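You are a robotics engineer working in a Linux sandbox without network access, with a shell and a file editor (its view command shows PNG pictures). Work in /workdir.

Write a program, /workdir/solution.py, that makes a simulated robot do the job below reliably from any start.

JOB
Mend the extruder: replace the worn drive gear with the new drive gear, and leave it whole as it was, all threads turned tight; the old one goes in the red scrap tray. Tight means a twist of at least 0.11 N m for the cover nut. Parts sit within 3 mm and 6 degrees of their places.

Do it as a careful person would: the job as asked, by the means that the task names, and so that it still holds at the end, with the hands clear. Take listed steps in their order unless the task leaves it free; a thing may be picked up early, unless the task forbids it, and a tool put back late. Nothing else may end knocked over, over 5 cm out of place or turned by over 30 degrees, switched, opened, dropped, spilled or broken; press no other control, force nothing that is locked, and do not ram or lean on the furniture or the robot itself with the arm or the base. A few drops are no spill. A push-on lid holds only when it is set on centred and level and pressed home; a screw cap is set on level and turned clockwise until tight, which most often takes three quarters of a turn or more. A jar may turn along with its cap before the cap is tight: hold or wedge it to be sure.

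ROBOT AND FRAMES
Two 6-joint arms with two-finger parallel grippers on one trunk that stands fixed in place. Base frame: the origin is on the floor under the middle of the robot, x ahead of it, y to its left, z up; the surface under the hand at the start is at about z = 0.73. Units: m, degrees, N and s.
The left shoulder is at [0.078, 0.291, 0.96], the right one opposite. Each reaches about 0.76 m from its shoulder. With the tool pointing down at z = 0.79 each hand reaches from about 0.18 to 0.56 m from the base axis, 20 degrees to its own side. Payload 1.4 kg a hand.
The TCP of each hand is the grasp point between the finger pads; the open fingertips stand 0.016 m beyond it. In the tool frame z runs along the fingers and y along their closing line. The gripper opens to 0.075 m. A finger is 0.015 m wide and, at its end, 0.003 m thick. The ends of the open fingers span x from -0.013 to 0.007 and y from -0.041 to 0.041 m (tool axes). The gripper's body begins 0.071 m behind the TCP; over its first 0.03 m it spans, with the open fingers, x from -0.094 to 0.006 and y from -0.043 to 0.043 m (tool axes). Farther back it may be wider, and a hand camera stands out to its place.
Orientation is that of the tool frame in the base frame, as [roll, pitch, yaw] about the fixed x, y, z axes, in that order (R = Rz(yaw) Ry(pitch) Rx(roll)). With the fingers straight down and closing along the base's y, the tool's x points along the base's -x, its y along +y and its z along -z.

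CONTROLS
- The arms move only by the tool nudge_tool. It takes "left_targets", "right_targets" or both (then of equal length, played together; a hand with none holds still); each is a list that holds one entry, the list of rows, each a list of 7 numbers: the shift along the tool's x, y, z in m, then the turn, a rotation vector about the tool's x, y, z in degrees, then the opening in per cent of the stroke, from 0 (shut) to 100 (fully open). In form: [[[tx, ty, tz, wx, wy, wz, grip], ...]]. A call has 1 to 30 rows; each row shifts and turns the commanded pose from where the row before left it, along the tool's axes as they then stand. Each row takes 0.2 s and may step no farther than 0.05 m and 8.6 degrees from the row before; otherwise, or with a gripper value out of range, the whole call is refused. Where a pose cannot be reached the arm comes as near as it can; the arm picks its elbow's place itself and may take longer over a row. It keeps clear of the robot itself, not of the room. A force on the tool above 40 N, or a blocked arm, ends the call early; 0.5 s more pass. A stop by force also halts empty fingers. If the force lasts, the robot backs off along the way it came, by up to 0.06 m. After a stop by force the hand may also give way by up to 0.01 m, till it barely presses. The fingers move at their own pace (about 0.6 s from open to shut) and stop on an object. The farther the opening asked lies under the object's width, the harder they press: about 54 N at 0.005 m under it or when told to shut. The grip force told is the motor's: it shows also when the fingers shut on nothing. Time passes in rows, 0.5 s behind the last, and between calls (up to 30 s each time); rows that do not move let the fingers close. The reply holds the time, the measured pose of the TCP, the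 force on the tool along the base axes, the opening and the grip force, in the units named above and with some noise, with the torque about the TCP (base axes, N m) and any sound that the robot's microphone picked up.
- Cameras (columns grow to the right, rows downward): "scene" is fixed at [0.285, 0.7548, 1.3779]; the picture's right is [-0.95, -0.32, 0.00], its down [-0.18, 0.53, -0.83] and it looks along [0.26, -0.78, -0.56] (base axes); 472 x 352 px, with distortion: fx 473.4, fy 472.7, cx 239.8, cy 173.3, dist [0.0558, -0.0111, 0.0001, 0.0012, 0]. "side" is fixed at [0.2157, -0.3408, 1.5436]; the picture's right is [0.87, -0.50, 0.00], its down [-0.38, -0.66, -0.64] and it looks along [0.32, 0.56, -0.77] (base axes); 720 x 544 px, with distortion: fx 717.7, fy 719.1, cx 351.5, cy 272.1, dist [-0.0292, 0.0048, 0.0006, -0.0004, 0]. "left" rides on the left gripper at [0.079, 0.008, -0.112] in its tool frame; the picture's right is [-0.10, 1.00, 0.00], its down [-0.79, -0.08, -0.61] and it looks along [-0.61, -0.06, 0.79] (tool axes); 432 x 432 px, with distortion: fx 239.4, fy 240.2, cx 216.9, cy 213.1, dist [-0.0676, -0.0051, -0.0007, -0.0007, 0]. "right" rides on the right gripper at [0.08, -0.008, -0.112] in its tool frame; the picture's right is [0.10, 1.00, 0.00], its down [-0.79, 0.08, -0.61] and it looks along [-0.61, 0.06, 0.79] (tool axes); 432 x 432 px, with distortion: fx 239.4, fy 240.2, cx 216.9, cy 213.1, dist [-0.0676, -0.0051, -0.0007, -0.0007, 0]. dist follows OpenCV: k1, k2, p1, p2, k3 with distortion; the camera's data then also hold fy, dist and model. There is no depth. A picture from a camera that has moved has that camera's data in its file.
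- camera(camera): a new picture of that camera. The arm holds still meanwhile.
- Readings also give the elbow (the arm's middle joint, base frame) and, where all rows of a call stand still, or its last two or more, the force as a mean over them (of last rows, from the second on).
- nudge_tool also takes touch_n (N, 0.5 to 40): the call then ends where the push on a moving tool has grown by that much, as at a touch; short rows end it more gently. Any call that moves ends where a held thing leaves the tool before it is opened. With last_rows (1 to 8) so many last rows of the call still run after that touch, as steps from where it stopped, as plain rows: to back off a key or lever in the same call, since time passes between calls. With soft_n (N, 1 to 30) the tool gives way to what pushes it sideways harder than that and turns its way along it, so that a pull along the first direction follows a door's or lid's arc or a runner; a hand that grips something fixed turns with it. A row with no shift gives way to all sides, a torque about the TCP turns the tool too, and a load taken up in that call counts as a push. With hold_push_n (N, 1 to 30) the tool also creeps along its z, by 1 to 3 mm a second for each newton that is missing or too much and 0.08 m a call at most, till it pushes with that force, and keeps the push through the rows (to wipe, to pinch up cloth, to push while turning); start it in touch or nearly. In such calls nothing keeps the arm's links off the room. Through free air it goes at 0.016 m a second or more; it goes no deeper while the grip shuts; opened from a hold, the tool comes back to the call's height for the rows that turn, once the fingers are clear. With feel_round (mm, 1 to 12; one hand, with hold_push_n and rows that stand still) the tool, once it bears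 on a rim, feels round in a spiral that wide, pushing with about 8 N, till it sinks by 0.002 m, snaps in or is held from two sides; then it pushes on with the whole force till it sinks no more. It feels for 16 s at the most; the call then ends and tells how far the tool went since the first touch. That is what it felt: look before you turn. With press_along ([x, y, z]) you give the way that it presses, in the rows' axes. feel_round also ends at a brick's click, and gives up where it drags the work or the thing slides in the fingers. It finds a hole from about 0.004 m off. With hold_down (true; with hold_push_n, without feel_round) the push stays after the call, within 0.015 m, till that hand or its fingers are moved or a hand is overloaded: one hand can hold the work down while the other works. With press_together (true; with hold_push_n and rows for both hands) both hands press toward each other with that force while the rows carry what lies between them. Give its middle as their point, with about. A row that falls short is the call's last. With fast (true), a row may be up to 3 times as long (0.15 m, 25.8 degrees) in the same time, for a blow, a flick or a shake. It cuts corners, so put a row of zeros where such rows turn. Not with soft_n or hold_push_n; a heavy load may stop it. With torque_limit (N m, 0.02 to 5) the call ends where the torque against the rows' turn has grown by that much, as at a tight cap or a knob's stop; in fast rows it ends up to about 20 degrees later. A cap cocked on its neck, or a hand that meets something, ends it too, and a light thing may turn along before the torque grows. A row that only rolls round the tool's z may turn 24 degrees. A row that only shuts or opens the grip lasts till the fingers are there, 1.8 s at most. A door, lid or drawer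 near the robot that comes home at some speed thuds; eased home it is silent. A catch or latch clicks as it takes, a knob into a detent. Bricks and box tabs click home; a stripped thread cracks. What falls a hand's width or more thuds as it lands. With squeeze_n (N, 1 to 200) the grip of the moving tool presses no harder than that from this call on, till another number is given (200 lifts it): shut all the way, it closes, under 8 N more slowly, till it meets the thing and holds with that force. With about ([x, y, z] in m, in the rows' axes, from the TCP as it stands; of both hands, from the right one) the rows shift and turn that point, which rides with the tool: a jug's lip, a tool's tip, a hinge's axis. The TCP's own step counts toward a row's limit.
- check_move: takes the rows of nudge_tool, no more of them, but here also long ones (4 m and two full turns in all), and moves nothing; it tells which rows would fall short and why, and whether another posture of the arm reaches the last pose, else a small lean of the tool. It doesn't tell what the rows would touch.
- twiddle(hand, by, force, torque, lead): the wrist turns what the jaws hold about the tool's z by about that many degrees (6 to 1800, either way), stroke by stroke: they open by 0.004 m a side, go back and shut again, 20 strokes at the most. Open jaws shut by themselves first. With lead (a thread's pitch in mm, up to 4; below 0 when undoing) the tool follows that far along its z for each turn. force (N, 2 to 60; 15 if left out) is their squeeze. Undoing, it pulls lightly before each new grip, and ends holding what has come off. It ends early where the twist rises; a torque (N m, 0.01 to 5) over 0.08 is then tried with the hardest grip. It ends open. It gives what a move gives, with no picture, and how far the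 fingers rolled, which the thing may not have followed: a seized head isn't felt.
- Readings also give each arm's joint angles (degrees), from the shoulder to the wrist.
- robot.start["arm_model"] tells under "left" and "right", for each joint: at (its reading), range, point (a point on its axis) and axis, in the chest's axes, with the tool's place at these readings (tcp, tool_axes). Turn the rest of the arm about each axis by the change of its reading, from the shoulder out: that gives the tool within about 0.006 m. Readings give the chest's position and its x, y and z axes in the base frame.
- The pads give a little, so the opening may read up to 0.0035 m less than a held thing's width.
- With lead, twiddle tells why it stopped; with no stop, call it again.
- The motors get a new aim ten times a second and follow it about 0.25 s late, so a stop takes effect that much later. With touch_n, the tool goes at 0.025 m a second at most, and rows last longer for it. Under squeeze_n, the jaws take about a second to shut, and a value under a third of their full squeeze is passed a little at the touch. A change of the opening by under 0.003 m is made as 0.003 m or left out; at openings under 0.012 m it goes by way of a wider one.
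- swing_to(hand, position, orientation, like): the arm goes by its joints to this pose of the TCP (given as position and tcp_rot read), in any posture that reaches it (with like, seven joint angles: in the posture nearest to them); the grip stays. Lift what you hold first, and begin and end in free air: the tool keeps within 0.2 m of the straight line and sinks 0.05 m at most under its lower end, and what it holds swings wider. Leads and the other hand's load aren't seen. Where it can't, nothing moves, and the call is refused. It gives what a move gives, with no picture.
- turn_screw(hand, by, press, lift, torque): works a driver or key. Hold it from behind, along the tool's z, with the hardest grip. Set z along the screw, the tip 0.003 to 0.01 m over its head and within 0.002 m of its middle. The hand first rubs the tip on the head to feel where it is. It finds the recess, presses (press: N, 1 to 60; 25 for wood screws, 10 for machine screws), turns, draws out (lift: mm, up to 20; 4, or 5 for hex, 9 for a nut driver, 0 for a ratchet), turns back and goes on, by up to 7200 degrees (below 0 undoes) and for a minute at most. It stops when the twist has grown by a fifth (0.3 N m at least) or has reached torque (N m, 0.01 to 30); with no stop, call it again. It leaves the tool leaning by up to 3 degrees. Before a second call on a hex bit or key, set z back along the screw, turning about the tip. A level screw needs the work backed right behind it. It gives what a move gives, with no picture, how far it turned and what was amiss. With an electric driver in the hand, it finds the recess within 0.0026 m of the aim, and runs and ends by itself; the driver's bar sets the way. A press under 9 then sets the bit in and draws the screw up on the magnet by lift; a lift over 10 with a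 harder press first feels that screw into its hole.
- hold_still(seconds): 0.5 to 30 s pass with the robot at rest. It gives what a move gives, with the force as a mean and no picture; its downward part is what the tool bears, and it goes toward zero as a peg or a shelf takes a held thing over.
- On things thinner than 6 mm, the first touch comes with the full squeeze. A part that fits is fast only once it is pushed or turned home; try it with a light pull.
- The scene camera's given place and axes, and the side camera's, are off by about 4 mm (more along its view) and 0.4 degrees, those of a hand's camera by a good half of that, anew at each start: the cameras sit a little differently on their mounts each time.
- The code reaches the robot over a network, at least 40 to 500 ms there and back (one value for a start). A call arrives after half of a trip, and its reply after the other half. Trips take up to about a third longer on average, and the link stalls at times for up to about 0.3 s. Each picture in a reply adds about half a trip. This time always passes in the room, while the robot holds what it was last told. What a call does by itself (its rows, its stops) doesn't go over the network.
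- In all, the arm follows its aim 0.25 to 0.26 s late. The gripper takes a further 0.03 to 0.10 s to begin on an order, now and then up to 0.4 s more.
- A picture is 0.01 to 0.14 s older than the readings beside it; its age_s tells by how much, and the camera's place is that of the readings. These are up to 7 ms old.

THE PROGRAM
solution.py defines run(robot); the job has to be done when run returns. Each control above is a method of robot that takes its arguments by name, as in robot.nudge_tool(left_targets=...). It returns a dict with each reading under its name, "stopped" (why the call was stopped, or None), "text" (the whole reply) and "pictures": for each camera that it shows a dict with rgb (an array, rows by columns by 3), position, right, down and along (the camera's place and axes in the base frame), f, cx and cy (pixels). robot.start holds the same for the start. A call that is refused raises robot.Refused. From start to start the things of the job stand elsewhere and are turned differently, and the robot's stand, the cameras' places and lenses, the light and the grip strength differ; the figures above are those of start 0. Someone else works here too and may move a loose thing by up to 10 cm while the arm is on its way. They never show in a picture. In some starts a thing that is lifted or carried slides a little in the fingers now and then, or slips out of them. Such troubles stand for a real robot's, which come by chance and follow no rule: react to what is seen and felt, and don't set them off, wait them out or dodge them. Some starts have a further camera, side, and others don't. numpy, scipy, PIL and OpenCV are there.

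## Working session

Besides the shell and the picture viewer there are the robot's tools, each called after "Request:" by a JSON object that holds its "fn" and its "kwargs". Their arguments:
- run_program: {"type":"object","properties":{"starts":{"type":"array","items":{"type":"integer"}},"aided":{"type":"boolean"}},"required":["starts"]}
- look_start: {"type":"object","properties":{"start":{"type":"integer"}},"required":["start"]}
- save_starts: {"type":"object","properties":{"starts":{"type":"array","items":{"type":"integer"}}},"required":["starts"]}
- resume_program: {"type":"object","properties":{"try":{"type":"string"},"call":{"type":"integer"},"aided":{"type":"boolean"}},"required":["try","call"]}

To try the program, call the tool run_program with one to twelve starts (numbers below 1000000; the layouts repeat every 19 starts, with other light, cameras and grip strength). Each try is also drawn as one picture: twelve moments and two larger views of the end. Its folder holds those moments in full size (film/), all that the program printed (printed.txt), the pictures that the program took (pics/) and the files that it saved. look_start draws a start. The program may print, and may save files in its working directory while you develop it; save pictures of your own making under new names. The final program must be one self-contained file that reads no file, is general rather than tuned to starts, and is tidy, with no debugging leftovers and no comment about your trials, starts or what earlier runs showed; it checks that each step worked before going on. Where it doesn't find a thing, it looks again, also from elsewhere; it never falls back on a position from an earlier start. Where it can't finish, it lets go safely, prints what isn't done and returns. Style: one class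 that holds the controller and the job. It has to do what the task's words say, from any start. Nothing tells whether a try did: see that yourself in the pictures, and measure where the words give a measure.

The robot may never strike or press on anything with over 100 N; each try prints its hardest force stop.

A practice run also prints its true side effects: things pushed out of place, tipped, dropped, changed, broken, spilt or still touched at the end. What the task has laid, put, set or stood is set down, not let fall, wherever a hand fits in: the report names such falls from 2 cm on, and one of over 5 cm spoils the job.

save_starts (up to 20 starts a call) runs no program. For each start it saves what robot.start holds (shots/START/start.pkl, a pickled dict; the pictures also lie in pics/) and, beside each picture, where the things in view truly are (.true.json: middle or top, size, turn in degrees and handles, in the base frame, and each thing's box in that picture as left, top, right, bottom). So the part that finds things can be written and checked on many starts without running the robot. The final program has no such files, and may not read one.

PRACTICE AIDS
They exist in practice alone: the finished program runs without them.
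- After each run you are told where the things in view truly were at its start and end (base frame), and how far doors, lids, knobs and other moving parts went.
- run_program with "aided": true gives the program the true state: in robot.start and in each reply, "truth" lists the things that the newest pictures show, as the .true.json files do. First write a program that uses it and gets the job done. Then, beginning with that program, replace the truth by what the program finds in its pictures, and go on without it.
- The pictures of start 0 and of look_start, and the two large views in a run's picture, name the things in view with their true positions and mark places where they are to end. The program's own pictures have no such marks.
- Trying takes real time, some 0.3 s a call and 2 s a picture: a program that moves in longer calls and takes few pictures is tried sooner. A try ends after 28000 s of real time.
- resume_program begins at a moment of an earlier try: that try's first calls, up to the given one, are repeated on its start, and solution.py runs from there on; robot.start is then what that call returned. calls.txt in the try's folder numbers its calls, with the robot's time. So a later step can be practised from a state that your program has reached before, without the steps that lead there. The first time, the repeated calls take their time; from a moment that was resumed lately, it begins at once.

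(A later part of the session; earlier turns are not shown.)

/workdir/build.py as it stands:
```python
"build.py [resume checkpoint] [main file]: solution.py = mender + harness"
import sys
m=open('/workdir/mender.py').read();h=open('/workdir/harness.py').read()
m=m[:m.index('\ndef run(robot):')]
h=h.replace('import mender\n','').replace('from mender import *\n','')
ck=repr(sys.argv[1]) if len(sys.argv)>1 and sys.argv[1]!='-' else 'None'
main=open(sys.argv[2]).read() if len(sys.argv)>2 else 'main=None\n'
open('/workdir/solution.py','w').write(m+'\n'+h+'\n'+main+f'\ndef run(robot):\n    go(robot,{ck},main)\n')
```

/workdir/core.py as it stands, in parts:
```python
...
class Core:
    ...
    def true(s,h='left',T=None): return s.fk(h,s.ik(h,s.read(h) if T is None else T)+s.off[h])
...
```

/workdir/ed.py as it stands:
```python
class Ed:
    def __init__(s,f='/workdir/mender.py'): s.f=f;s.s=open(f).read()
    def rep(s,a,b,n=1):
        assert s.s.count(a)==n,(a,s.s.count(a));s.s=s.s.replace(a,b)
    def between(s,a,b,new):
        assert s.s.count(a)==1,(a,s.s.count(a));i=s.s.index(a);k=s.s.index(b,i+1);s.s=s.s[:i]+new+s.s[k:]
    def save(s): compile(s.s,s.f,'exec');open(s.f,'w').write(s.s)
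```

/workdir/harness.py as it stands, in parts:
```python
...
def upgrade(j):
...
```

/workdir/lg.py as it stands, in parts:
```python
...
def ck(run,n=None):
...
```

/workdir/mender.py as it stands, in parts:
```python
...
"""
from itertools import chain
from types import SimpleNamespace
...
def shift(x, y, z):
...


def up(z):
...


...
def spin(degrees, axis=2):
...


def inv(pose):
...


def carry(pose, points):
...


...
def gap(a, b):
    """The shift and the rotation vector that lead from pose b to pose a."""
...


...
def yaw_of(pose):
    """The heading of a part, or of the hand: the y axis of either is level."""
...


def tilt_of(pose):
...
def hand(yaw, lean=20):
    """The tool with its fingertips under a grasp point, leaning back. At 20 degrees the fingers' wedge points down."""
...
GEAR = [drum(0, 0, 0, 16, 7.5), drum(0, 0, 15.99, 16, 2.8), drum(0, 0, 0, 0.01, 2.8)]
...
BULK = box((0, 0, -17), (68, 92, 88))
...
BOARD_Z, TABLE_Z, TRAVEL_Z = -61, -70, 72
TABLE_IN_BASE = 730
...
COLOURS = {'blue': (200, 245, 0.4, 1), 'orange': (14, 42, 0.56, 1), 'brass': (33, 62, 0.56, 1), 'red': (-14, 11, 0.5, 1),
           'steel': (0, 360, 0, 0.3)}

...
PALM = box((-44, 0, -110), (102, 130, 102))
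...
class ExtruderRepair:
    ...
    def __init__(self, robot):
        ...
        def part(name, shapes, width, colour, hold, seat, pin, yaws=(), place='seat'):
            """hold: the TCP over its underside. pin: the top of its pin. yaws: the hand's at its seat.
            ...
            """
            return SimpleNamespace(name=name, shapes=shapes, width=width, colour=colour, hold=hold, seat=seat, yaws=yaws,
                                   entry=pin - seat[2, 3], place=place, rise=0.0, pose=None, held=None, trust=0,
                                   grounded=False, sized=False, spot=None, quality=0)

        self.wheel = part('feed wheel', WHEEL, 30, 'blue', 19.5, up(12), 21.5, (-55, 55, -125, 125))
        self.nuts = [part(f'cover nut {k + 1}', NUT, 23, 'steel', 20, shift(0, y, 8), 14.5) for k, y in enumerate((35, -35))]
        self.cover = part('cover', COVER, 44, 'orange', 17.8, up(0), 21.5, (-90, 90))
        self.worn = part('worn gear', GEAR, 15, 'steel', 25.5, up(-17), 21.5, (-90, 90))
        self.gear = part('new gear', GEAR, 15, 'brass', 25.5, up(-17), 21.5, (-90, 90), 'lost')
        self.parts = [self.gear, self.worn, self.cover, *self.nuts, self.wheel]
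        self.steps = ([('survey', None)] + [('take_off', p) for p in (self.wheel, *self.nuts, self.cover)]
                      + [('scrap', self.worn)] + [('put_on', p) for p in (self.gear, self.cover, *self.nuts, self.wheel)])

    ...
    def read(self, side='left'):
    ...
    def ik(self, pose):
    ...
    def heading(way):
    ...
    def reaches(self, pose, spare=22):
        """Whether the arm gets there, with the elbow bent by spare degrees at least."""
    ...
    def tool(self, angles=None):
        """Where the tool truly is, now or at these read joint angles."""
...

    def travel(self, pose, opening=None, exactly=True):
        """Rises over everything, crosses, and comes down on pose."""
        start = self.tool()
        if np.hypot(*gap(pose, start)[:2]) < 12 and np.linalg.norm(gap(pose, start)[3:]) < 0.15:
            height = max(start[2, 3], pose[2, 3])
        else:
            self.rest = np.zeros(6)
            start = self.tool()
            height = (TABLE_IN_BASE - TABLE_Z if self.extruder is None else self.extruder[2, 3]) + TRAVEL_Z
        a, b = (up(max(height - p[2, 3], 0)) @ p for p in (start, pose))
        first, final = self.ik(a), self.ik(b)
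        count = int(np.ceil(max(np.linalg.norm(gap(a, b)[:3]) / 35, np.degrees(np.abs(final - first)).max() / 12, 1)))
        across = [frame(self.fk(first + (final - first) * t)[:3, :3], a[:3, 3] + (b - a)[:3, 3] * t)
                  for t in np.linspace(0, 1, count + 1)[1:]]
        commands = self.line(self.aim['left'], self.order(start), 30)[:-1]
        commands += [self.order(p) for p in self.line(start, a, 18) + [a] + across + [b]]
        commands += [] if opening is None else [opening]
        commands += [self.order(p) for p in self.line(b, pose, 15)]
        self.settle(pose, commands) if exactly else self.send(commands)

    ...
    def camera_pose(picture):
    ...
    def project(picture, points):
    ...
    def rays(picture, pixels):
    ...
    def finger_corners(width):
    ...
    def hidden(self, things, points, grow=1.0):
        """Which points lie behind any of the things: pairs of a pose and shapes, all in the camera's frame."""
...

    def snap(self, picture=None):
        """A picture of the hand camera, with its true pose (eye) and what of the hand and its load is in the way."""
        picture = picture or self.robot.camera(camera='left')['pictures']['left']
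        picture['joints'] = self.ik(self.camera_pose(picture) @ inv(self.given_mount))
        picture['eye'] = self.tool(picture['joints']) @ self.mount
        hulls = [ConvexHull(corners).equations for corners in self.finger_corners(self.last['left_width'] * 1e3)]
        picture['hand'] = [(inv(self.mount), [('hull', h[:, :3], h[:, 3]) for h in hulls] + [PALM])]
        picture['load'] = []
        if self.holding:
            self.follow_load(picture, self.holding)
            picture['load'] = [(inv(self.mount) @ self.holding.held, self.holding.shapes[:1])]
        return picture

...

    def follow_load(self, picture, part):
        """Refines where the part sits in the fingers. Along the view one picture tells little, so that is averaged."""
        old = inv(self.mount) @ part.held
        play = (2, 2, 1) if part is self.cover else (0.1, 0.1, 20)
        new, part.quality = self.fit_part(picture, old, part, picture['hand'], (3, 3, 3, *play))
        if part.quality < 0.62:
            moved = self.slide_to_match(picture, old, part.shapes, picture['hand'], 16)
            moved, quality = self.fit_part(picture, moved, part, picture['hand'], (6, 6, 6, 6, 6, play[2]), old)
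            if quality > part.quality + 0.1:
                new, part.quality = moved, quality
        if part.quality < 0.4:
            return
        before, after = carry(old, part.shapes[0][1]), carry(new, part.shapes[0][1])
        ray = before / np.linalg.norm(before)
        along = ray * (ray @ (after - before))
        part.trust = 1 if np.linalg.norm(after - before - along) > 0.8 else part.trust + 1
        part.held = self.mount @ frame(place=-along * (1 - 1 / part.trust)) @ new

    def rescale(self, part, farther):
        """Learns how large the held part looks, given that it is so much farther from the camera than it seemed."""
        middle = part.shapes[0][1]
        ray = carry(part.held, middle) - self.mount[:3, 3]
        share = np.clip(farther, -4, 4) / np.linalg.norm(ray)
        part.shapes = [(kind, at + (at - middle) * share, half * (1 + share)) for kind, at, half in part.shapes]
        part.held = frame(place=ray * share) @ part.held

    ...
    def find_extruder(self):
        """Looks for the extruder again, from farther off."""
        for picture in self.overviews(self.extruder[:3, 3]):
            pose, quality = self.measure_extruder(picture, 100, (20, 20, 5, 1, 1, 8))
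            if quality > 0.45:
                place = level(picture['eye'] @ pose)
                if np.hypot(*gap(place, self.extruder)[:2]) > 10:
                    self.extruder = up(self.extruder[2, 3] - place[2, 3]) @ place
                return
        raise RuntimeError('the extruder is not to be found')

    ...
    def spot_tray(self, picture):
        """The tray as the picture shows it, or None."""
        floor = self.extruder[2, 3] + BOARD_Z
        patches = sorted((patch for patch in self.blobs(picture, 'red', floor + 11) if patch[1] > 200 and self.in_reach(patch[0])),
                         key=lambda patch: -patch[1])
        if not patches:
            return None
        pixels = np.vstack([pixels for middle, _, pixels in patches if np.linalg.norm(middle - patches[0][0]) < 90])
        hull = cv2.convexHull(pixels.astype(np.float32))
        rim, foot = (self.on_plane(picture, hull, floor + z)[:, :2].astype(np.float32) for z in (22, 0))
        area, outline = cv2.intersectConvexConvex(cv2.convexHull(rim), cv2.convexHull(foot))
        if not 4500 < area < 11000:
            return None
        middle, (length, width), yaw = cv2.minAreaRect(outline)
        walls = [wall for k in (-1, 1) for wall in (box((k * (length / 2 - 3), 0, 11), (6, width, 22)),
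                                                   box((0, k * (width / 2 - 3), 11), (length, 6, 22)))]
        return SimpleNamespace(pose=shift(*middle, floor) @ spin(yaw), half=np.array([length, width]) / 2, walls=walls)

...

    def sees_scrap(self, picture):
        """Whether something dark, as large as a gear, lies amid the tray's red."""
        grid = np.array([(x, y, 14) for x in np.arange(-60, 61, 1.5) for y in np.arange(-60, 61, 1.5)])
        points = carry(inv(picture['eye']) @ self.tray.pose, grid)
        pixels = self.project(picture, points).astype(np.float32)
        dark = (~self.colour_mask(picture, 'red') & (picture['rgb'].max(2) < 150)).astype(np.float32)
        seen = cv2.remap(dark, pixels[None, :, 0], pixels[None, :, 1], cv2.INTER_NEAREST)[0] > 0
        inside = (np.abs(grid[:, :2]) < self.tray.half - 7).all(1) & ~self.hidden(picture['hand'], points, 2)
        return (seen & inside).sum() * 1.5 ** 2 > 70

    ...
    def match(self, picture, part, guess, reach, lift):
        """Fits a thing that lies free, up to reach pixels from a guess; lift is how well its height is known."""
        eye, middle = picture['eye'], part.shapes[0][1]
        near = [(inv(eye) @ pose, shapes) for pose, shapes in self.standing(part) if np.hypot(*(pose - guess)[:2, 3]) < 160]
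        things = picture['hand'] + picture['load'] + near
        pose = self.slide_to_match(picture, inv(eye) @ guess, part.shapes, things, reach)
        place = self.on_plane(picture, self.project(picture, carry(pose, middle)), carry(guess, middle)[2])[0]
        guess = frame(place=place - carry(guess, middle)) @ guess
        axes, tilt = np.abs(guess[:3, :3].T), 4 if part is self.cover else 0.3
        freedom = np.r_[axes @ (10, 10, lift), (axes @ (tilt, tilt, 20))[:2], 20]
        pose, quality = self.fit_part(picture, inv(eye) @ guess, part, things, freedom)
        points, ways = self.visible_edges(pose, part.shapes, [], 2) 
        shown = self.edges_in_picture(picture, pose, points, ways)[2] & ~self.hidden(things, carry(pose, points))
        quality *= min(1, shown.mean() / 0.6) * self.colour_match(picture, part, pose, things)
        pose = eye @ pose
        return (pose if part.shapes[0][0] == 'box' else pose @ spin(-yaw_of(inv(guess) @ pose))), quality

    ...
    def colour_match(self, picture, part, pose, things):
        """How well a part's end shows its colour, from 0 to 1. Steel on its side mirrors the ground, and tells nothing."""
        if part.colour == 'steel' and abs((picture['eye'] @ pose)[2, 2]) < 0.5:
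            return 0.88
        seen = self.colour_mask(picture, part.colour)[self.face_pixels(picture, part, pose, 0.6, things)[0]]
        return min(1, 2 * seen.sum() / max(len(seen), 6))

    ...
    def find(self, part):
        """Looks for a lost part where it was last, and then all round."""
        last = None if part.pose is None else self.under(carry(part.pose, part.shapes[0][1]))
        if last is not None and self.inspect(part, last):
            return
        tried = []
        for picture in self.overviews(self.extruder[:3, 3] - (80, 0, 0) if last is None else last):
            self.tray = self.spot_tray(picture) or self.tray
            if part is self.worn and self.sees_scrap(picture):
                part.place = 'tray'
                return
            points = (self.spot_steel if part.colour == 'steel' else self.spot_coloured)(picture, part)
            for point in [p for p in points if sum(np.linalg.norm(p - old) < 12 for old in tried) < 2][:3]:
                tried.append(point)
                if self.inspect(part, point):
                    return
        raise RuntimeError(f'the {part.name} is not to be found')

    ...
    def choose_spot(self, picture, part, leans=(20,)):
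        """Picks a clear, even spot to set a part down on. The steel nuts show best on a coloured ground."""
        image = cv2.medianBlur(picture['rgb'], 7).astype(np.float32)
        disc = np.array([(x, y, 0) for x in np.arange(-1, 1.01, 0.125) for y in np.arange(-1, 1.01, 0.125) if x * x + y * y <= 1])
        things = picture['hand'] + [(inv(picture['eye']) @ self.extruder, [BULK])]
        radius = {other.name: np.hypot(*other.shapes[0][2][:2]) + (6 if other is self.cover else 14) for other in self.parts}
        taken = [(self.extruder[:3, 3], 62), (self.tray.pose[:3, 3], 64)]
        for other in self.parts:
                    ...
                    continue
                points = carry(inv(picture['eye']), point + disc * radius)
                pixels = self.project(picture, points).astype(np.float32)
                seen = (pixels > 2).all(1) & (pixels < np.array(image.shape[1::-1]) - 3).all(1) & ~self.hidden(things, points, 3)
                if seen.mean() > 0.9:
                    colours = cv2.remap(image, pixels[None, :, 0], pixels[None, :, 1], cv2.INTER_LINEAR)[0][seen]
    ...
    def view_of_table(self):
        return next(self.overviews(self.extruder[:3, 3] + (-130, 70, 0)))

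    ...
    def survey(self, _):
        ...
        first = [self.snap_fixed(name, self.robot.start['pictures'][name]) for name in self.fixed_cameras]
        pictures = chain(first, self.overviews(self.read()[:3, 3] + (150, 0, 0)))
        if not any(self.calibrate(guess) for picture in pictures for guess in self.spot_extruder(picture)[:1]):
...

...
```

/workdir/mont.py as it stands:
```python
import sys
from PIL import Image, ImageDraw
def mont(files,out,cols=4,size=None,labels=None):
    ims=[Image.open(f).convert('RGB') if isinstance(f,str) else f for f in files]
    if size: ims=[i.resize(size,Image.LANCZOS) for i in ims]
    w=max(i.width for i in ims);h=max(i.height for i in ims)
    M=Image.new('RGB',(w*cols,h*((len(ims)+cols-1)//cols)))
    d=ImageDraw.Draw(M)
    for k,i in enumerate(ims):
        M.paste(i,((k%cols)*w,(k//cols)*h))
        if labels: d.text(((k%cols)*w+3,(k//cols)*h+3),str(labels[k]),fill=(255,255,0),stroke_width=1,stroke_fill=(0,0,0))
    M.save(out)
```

```bash
cd /workdir && cat > e2.py <<'EOF'
from ed import Ed
e=Ed()
e.rep("""           'steel': (0, 360, 0, 0.3)}""","""           'steel': (0, 360, 0, 0.3), 'dull steel': (0, 360, 0, 0.5)}""")
e.rep("self.worn = part('worn gear', GEAR, 15, 'steel',","self.worn = part('worn gear', GEAR, 15, 'dull steel',")
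e.rep("if part.colour == 'steel' and abs(","if 'steel' in part.colour and abs(")
e.rep("(self.spot_steel if part.colour == 'steel' else","(self.spot_steel if 'steel' in part.colour else")
e.rep("part.shapes, [], 2) \n","part.shapes, [], 2)\n")
e.between("    def snap(self, picture=None):","    def follow_load(",'''    def own_shapes(self):
        """The hand, and what it holds, as things in its camera's way."""
        hulls = [ConvexHull(corners).equations for corners in self.finger_corners(self.last['left_width'] * 1e3)]
        load = [(inv(self.mount) @ self.holding.held, self.holding.shapes[:1])] if self.holding else []
        return [(inv(self.mount), [('hull', h[:, :3], h[:, 3]) for h in hulls] + [PALM])], load

    def snap(self, picture=None):
        """A picture of the hand camera, with its true pose (eye) and what of the hand and its load is in the way."""
        picture = picture or self.robot.camera(camera='left')['pictures']['left']
        picture['joints'] = self.ik(self.camera_pose(picture) @ inv(self.given_mount))
        picture['eye'] = self.tool(picture['joints']) @ self.mount
        if self.holding:
            self.follow_load(picture, self.holding)
        picture['hand'], picture['load'] = self.own_shapes()
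        return picture

    def snap_fixed(self, name, picture=None):
        picture = picture or self.robot.camera(camera=name)['pictures'][name]
        picture.update(eye=self.camera_pose(picture), hand=[], load=[])
        return picture

    def shows(self, picture, points):
        """Which points of the room a picture shows."""
        seen, things = carry(inv(picture['eye']), points), picture['hand'] + picture['load']
        things += [] if self.extruder is None else [(inv(picture['eye']) @ self.extruder, [BULK])]
        pixels = self.project(picture, seen)
        inside = (seen[:, 2] > 20) & (pixels > 3).all(1) & (pixels < np.array(picture['rgb'].shape[1::-1]) - 4).all(1)
        return inside & ~self.hidden(things, seen, 3)

    def overviews(self, point, radius):
        """Pictures of the table round a point: from the hand, each of what is yet unseen, then from the fixed cameras."""
        if not self.holding and self.opening < 75:
            self.travel(self.raised(self.tool()), 75, False)
        grid = np.array([(x, y, 0) for x in np.linspace(-2, 2, 17) for y in np.linspace(-2, 2, 17)])
        ground, wanted = (*point[:2], TABLE_IN_BASE + 20) + grid * radius, 1 / (1 + np.linalg.norm(grid, axis=1) ** 6)
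        centre = shift(*point[:2], TABLE_IN_BASE + 170) @ spin(self.heading(point[:2] - self.arm.points[0, :2]))
        picture, views = dict(self.robot.start['pictures']['left']), []
        picture['hand'], picture['load'] = self.own_shapes()
        for ahead, aside, yaw, lean in product((-240, -160, -80, 0, 60), (-140, -70, 0, 70, 140), (-50, 0, 50), (0, 15, 30)):
            pose = centre @ shift(ahead, aside, 0) @ hand(yaw, lean)
            if pose[0, 3] > 200 and self.reaches(pose, 30):
                picture['eye'] = pose @ self.mount
                views.append((pose, self.shows(picture, ground) / np.linalg.norm(ground - picture['eye'][:3, 3], axis=1) ** 0.5))
        for _ in range(min(4, len(views))):
            pose, shown = views.pop(np.argmax([shown @ wanted for _, shown in views]))
            wanted = np.where(shown > 0, 0.1, 1) * wanted
            self.travel(pose, None if self.holding else 75, False)
            yield self.snap()
        for name in self.fixed_cameras:
            yield self.snap_fixed(name)

''')
e.rep("from itertools import chain","from itertools import chain, product")
e.rep('''        old = inv(self.mount) @ part.held
        play =''','''        old, fingers = inv(self.mount) @ part.held, self.own_shapes()[0]
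        play =''')
i=e.s.index("    def follow_load(");k=e.s.index("    def rescale(")
e.s=e.s[:i]+e.s[i:k].replace("picture['hand']","fingers")+e.s[k:]
e.between("    def travel(self","        first, final = self.ik(a)",'''    def raised(self, pose):
        """The pose over this one that is clear of all things."""
        height = TRAVEL_Z + (TABLE_IN_BASE - TABLE_Z if self.extruder is None else self.extruder[2, 3])
        return up(max(height - pose[2, 3], 0)) @ pose

    def travel(self, pose, opening=None, exactly=True):
        """Rises over everything, crosses, and comes down on pose."""
        start = self.tool()
        if np.hypot(*gap(pose, start)[:2]) < 12 and np.linalg.norm(gap(pose, start)[3:]) < 0.15:
            a, b = (up(max(start[2, 3], pose[2, 3]) - p[2, 3]) @ p for p in (start, pose))
        else:
            self.rest = np.zeros(6)
            start = self.tool()
            a, b = self.raised(start), self.raised(pose)
''')
e.rep("self.overviews(self.extruder[:3, 3]):\n            pose, quality","self.overviews(self.extruder[:3, 3] - (70, 0, 0), 90):\n            pose, quality")
e.between("        return SimpleNamespace(pose=shift(*middle, floor)","    def sees_scrap(",'''        tray = SimpleNamespace(pose=shift(*middle, floor) @ spin(yaw), half=np.array([length, width]) / 2, walls=walls)
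        rim = np.array([(*(tray.half + 5) * side, 22) for side in product(np.linspace(-1, 1, 5), repeat=2)])
        tray.whole = bool(picture['hand']) and self.shows(picture, carry(tray.pose, rim)).all()
        return tray

    def find_tray(self, pictures=()):
        """Updates the tray's place, from a view of the whole of it if one can be had. Returns the picture."""
        for _ in range(3):
            views = self.overviews(self.tray.pose[:3, 3], 90) if self.tray else chain(pictures, self.overviews(self.extruder[:3, 3], 250))
            tray, picture = next(((tray, picture) for picture in views for tray in [self.spot_tray(picture)] if tray), (None, None))
            if tray is None:
                raise RuntimeError('the scrap tray is not to be found')
            self.tray = tray
            if tray.whole:
                break
        return picture

''')
e.rep('''        tried = []
        for picture in self.overviews(self.extruder[:3, 3] - (80, 0, 0) if last is None else last):
            self.tray = self.spot_tray(picture) or self.tray
            if part is self.worn and self.sees_scrap(picture):
                part.place = 'tray'
                return
''','''        if part is self.worn and self.sees_scrap(self.find_tray()):
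            part.place = 'tray'
            return
        tried = []
        for picture in self.overviews(*((self.extruder[:3, 3] - (80, 0, 0), 220) if last is None else (last, 130))):
''')
e.rep("self.overviews(self.extruder[:3, 3] + (-130, 70, 0)))","self.overviews(self.extruder[:3, 3] + (-110, 70, 0), 130))")
e.rep("self.overviews(self.read()[:3, 3] + (150, 0, 0)))","self.overviews(self.read()[:3, 3] + (180, 0, 0), 200))")
e.rep('''        things = picture['hand'] + [(inv(picture['eye']) @ self.extruder, [BULK])]
        radius = {''','''        radius = {''')
e.rep('''                points = carry(inv(picture['eye']), point + disc * radius)
                pixels = self.project(picture, points).astype(np.float32)
                seen = (pixels > 2).all(1) & (pixels < np.array(image.shape[1::-1]) - 3).all(1) & ~self.hidden(things, points, 3)
''','''                pixels = self.project(picture, carry(inv(picture['eye']), point + disc * radius)).astype(np.float32)
                seen = self.shows(picture, point + disc * radius)
''')
e.save()
EOF
python3 e2.py && cat u2.py && cat u7.py
```

```text
import pickle,json,numpy as np,cv2,glob
from types import SimpleNamespace
from mender import *
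np.set_printoptions(precision=0,suppress=True,linewidth=200)
for k in range(19):
    st=pickle.load(open(f'shots/{k}/start.pkl','rb'))
    allt={}
    for c in st['pictures']:
        for t in json.load(open(f'shots/{k}/pics/000_{c}.true.json'))['things']: allt[t['name']]=np.array(t.get('centre',t.get('top')))*1e3
    j=ExtruderRepair(SimpleNamespace(start=st));s=f'{k:2d} '
    for c in j.fixed_cameras:
        p=j.snap_fixed(c,st['pictures'][c]);g=j.spot_extruder(p)
        s+=c+' E'+str([(*np.round(x[:2,3]-allt['feed wheel'][:2]).tolist(),round(yaw_of(x))) for x in g])
        j.extruder=shift(*allt['feed wheel'][:2],800);j.tray=None
        s+=' tray '+(str(j.tray.pose[:2,3]-allt['scrap tray'][:2])+str(j.tray.shape[2][:2]*2) if j.spot_tray(p) else 'no')
        s+=' gear '+str([np.round(x[:2,3]-allt['new drive gear'][:2]).tolist() for x in j.spot_part(p,j.gear)])+'  ||  '
    print(s)
from lg import *
import harness,time,mender
j=ck('026_start0',135);harness.upgrade(j)
P={p['n']:p for p in pics('029_start0')};P.update({2000+p['n']:p for p in pics('026_start0')})
for c in('scene','side'):
    for p in pics('029_start0',c): P[p['n']]=p
j.nuts[1].pose=shift(461,38,747);j.wheel.place='seat'
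for n in (170,172,174,176,177,178):
    p=P[n];
    for part in (j.nuts[0],j.worn):
        old=part.place;part.place='lost';j.nuts[1].place='lost' if part is not j.worn else 'loose';t=time.time();r=j.spot_steel(p,part);part.place=old
        print(n,part.name,[x.round() for x in r[:5]],'%.1fs'%(time.time()-t))
j.tray=None
tray=SimpleNamespace(name='tray',shapes=[box((0,0,11),(100,80,22))],colour='red')
for n in (170,172,174,177,178,180,2013,2109,2111,2098):
    p=P[n]
    B=sorted((b for b in j.blobs(p,'red',757) if b[1]>200 and j.in_reach(b[0])),key=lambda b:-b[1])
    if not B: print(n,'none');continue
    t=time.time();R=[j.match(p,tray,shift(*B[0][0][:2],745.7)@spin(y),int(35*p['f']/np.linalg.norm(p['eye'][:3,3]-B[0][0])),0.5) for y in range(0,180,10)]
    R.sort(key=lambda r:-r[1]);print(n,[(r[0][:3,3].round(),round(yaw_of(r[0])%180),round(r[1],2)) for r in R[:4]],'%.1fs'%(time.time()-t))
```

```bash
cd /workdir && cat > u9.py <<'EOF'
from lg import *
import harness,time,mender
j=ck('026_start0',135);harness.upgrade(j)
st=pickle.load(open('shots/0/start.pkl','rb'));j.robot=SimpleNamespace(start=st);j.opening=75;j.last['left_width']=0.075
j.travel=lambda pose,*a:print('   go',pose[:3,3].round(),round(yaw_of(pose)),round(180-tilt_of(pose)))
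j.snap=lambda:None;j.fixed_cameras=[]
for pt,r in ((j.extruder[:3,3]+(-110,70,0),130),(j.tray.pose[:3,3],90),(j.extruder[:3,3]-(80,0,0),220),(np.array([480,-170,740.]),90),(np.array([260,400,740.]),90)):
    t=time.time();print(pt,r);list(j.overviews(pt,r));print(time.time()-t)
EOF
python3 u9.py; python3 - <<'EOF'
import json
for k in range(19):
    allt={}
    import glob
    for f in glob.glob(f'/workdir/shots/{k}/pics/*.true.json'):
        for t in json.load(open(f))['things']: allt[t['name']]=t
    g=lambda n:[round(v*1e3) for v in allt[n].get('centre',allt[n].get('top'))]
    print(k,'wheel',g('feed wheel'),'tray',g('scrap tray'),'gear',g('new drive gear'),allt['new drive gear'].get('tilt'))
EOF
```

```text
[420.6 197.7 806.7] 130
   go [360. 292. 900.] -66 30
   go [320. 149. 900.] 34 30
   go [223. 103. 900.] 34 30
   go [517. 314. 900.] -66 0
0.35460734367370605
[595.2 -17.1 745.7] 90
   go [521.  22. 900.] 19 30
   go [416.   2. 900.] 19 30
   go [380. -58. 900.] 19 30
   go [529. 187. 900.] -81 15
0.9736359119415283
[450.6 127.7 806.7] 220
   go [359. 326. 900.] -74 30
   go [271. 126. 900.] 26 30
   go [505. 262. 900.] -74 30
   go [389.  -3. 900.] 26 30
0.4427828788757324
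[ 480. -170.  740.] 90
   go [ 423. -106.  900.] -48 30
   go [367. -51. 900.] 2 30
   go [315. -98. 900.] 2 30
   go [ 428. -104.  900.] -98 30
0.9867336750030518
[260. 400. 740.] 90
   go [260. 402. 900.] 77 0
   go [227. 463. 900.] -23 15
   go [262. 401. 900.] 27 0
   go [251. 237. 900.] 77 15
0.1857595443725586
0 wheel [525, 130, 819] tray [577, -10, 750] gear [470, -35, 747] 0
1 wheel [525, 180, 819] tray [548, 59, 750] gear [443, -23, 747] 0
2 wheel [525, 180, 819] tray [546, 44, 750] gear [468, 91, 747] 0
3 wheel [525, 80, 819] tray [559, -99, 750] gear [462, 46, 747] 0
4 wheel [525, 80, 819] tray [595, -41, 750] gear [396, 28, 737] 90
5 wheel [525, 180, 819] tray [575, -20, 750] gear [425, 19, 747] 0
6 wheel [525, 80, 819] tray [575, -120, 750] gear [395, 14, 737] 90
7 wheel [525, 130, 819] tray [572, 5, 750] gear [455, 189, 747] 0
8 wheel [525, 80, 819] tray [573, -78, 750] gear [460, 22, 747] 0
9 wheel [525, 80, 819] tray [566, -66, 750] gear [442, 116, 747] 0
10 wheel [525, 130, 819] tray [567, -39, 750] gear [442, 21, 747] 0
11 wheel [525, 130, 819] tray [575, -70, 750] gear [524, 16, 747] 0
12 wheel [525, 80, 819] tray [575, -120, 750] gear [401, -12, 737] 90
13 wheel [525, 80, 819] tray [554, -97, 750] gear [426, 114, 747] 0
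14 wheel [525, 80, 819] tray [551, -104, 750] gear [520, 204, 747] 0
15 wheel [525, 80, 819] tray [570, -67, 750] gear [438, 77, 747] 0
16 wheel [525, 80, 819] tray [575, -120, 750] gear [437, -138, 747] 0
17 wheel [525, 80, 819] tray [575, -120, 750] gear [426, 0, 747] 0
18 wheel [525, 80, 819] tray [543, -65, 750] gear [441, -117, 747] 0
```

```bash
cd /workdir && python3 - <<'EOF'
from ed import Ed
e=Ed()
e.rep("""                views.append((pose, self.shows(picture, ground) / np.linalg.norm(ground - picture['eye'][:3, 3], axis=1) ** 0.5))
""","""                rays = picture['eye'][:3, 3] - ground
                views.append((pose, self.shows(picture, ground) * rays[:, 2] / np.linalg.norm(rays, axis=1) ** 1.5))
""")
e.save()
EOF
python3 u9.py; python3 build.py
```

```text
[420.6 197.7 806.7] 130
   go [421. 196. 900.] -66 0
   go [364. 285. 900.] -66 0
   go [403. 132. 900.] 34 0
   go [517. 314. 900.] -66 0
0.3362259864807129
[595.2 -17.1 745.7] 90
   go [521.  22. 900.] 19 30
   go [486. -34. 900.] -31 30
   go [456.  64. 900.] 19 15
   go [529. 187. 900.] -81 15
0.9216570854187012
[450.6 127.7 806.7] 220
   go [379. 161. 900.] 26 0
   go [433. 290. 900.] -74 15
   go [533. 170. 900.] -74 15
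   go [504. 103. 900.] 26 15
0.4162323474884033
[ 480. -170.  740.] 90
   go [ 421. -111.  900.] 2 30
   go [ 428. -104.  900.] -98 30
   go [374. -49. 900.] -98 15
   go [371. -51. 900.] 2 15
0.9229984283447266
[260. 400. 740.] 90
   go [260. 402. 900.] 77 0
   go [262. 401. 900.] 27 0
   go [262. 399. 900.] -23 0
   go [231. 462. 900.] -23 0
0.1810753345489502
```

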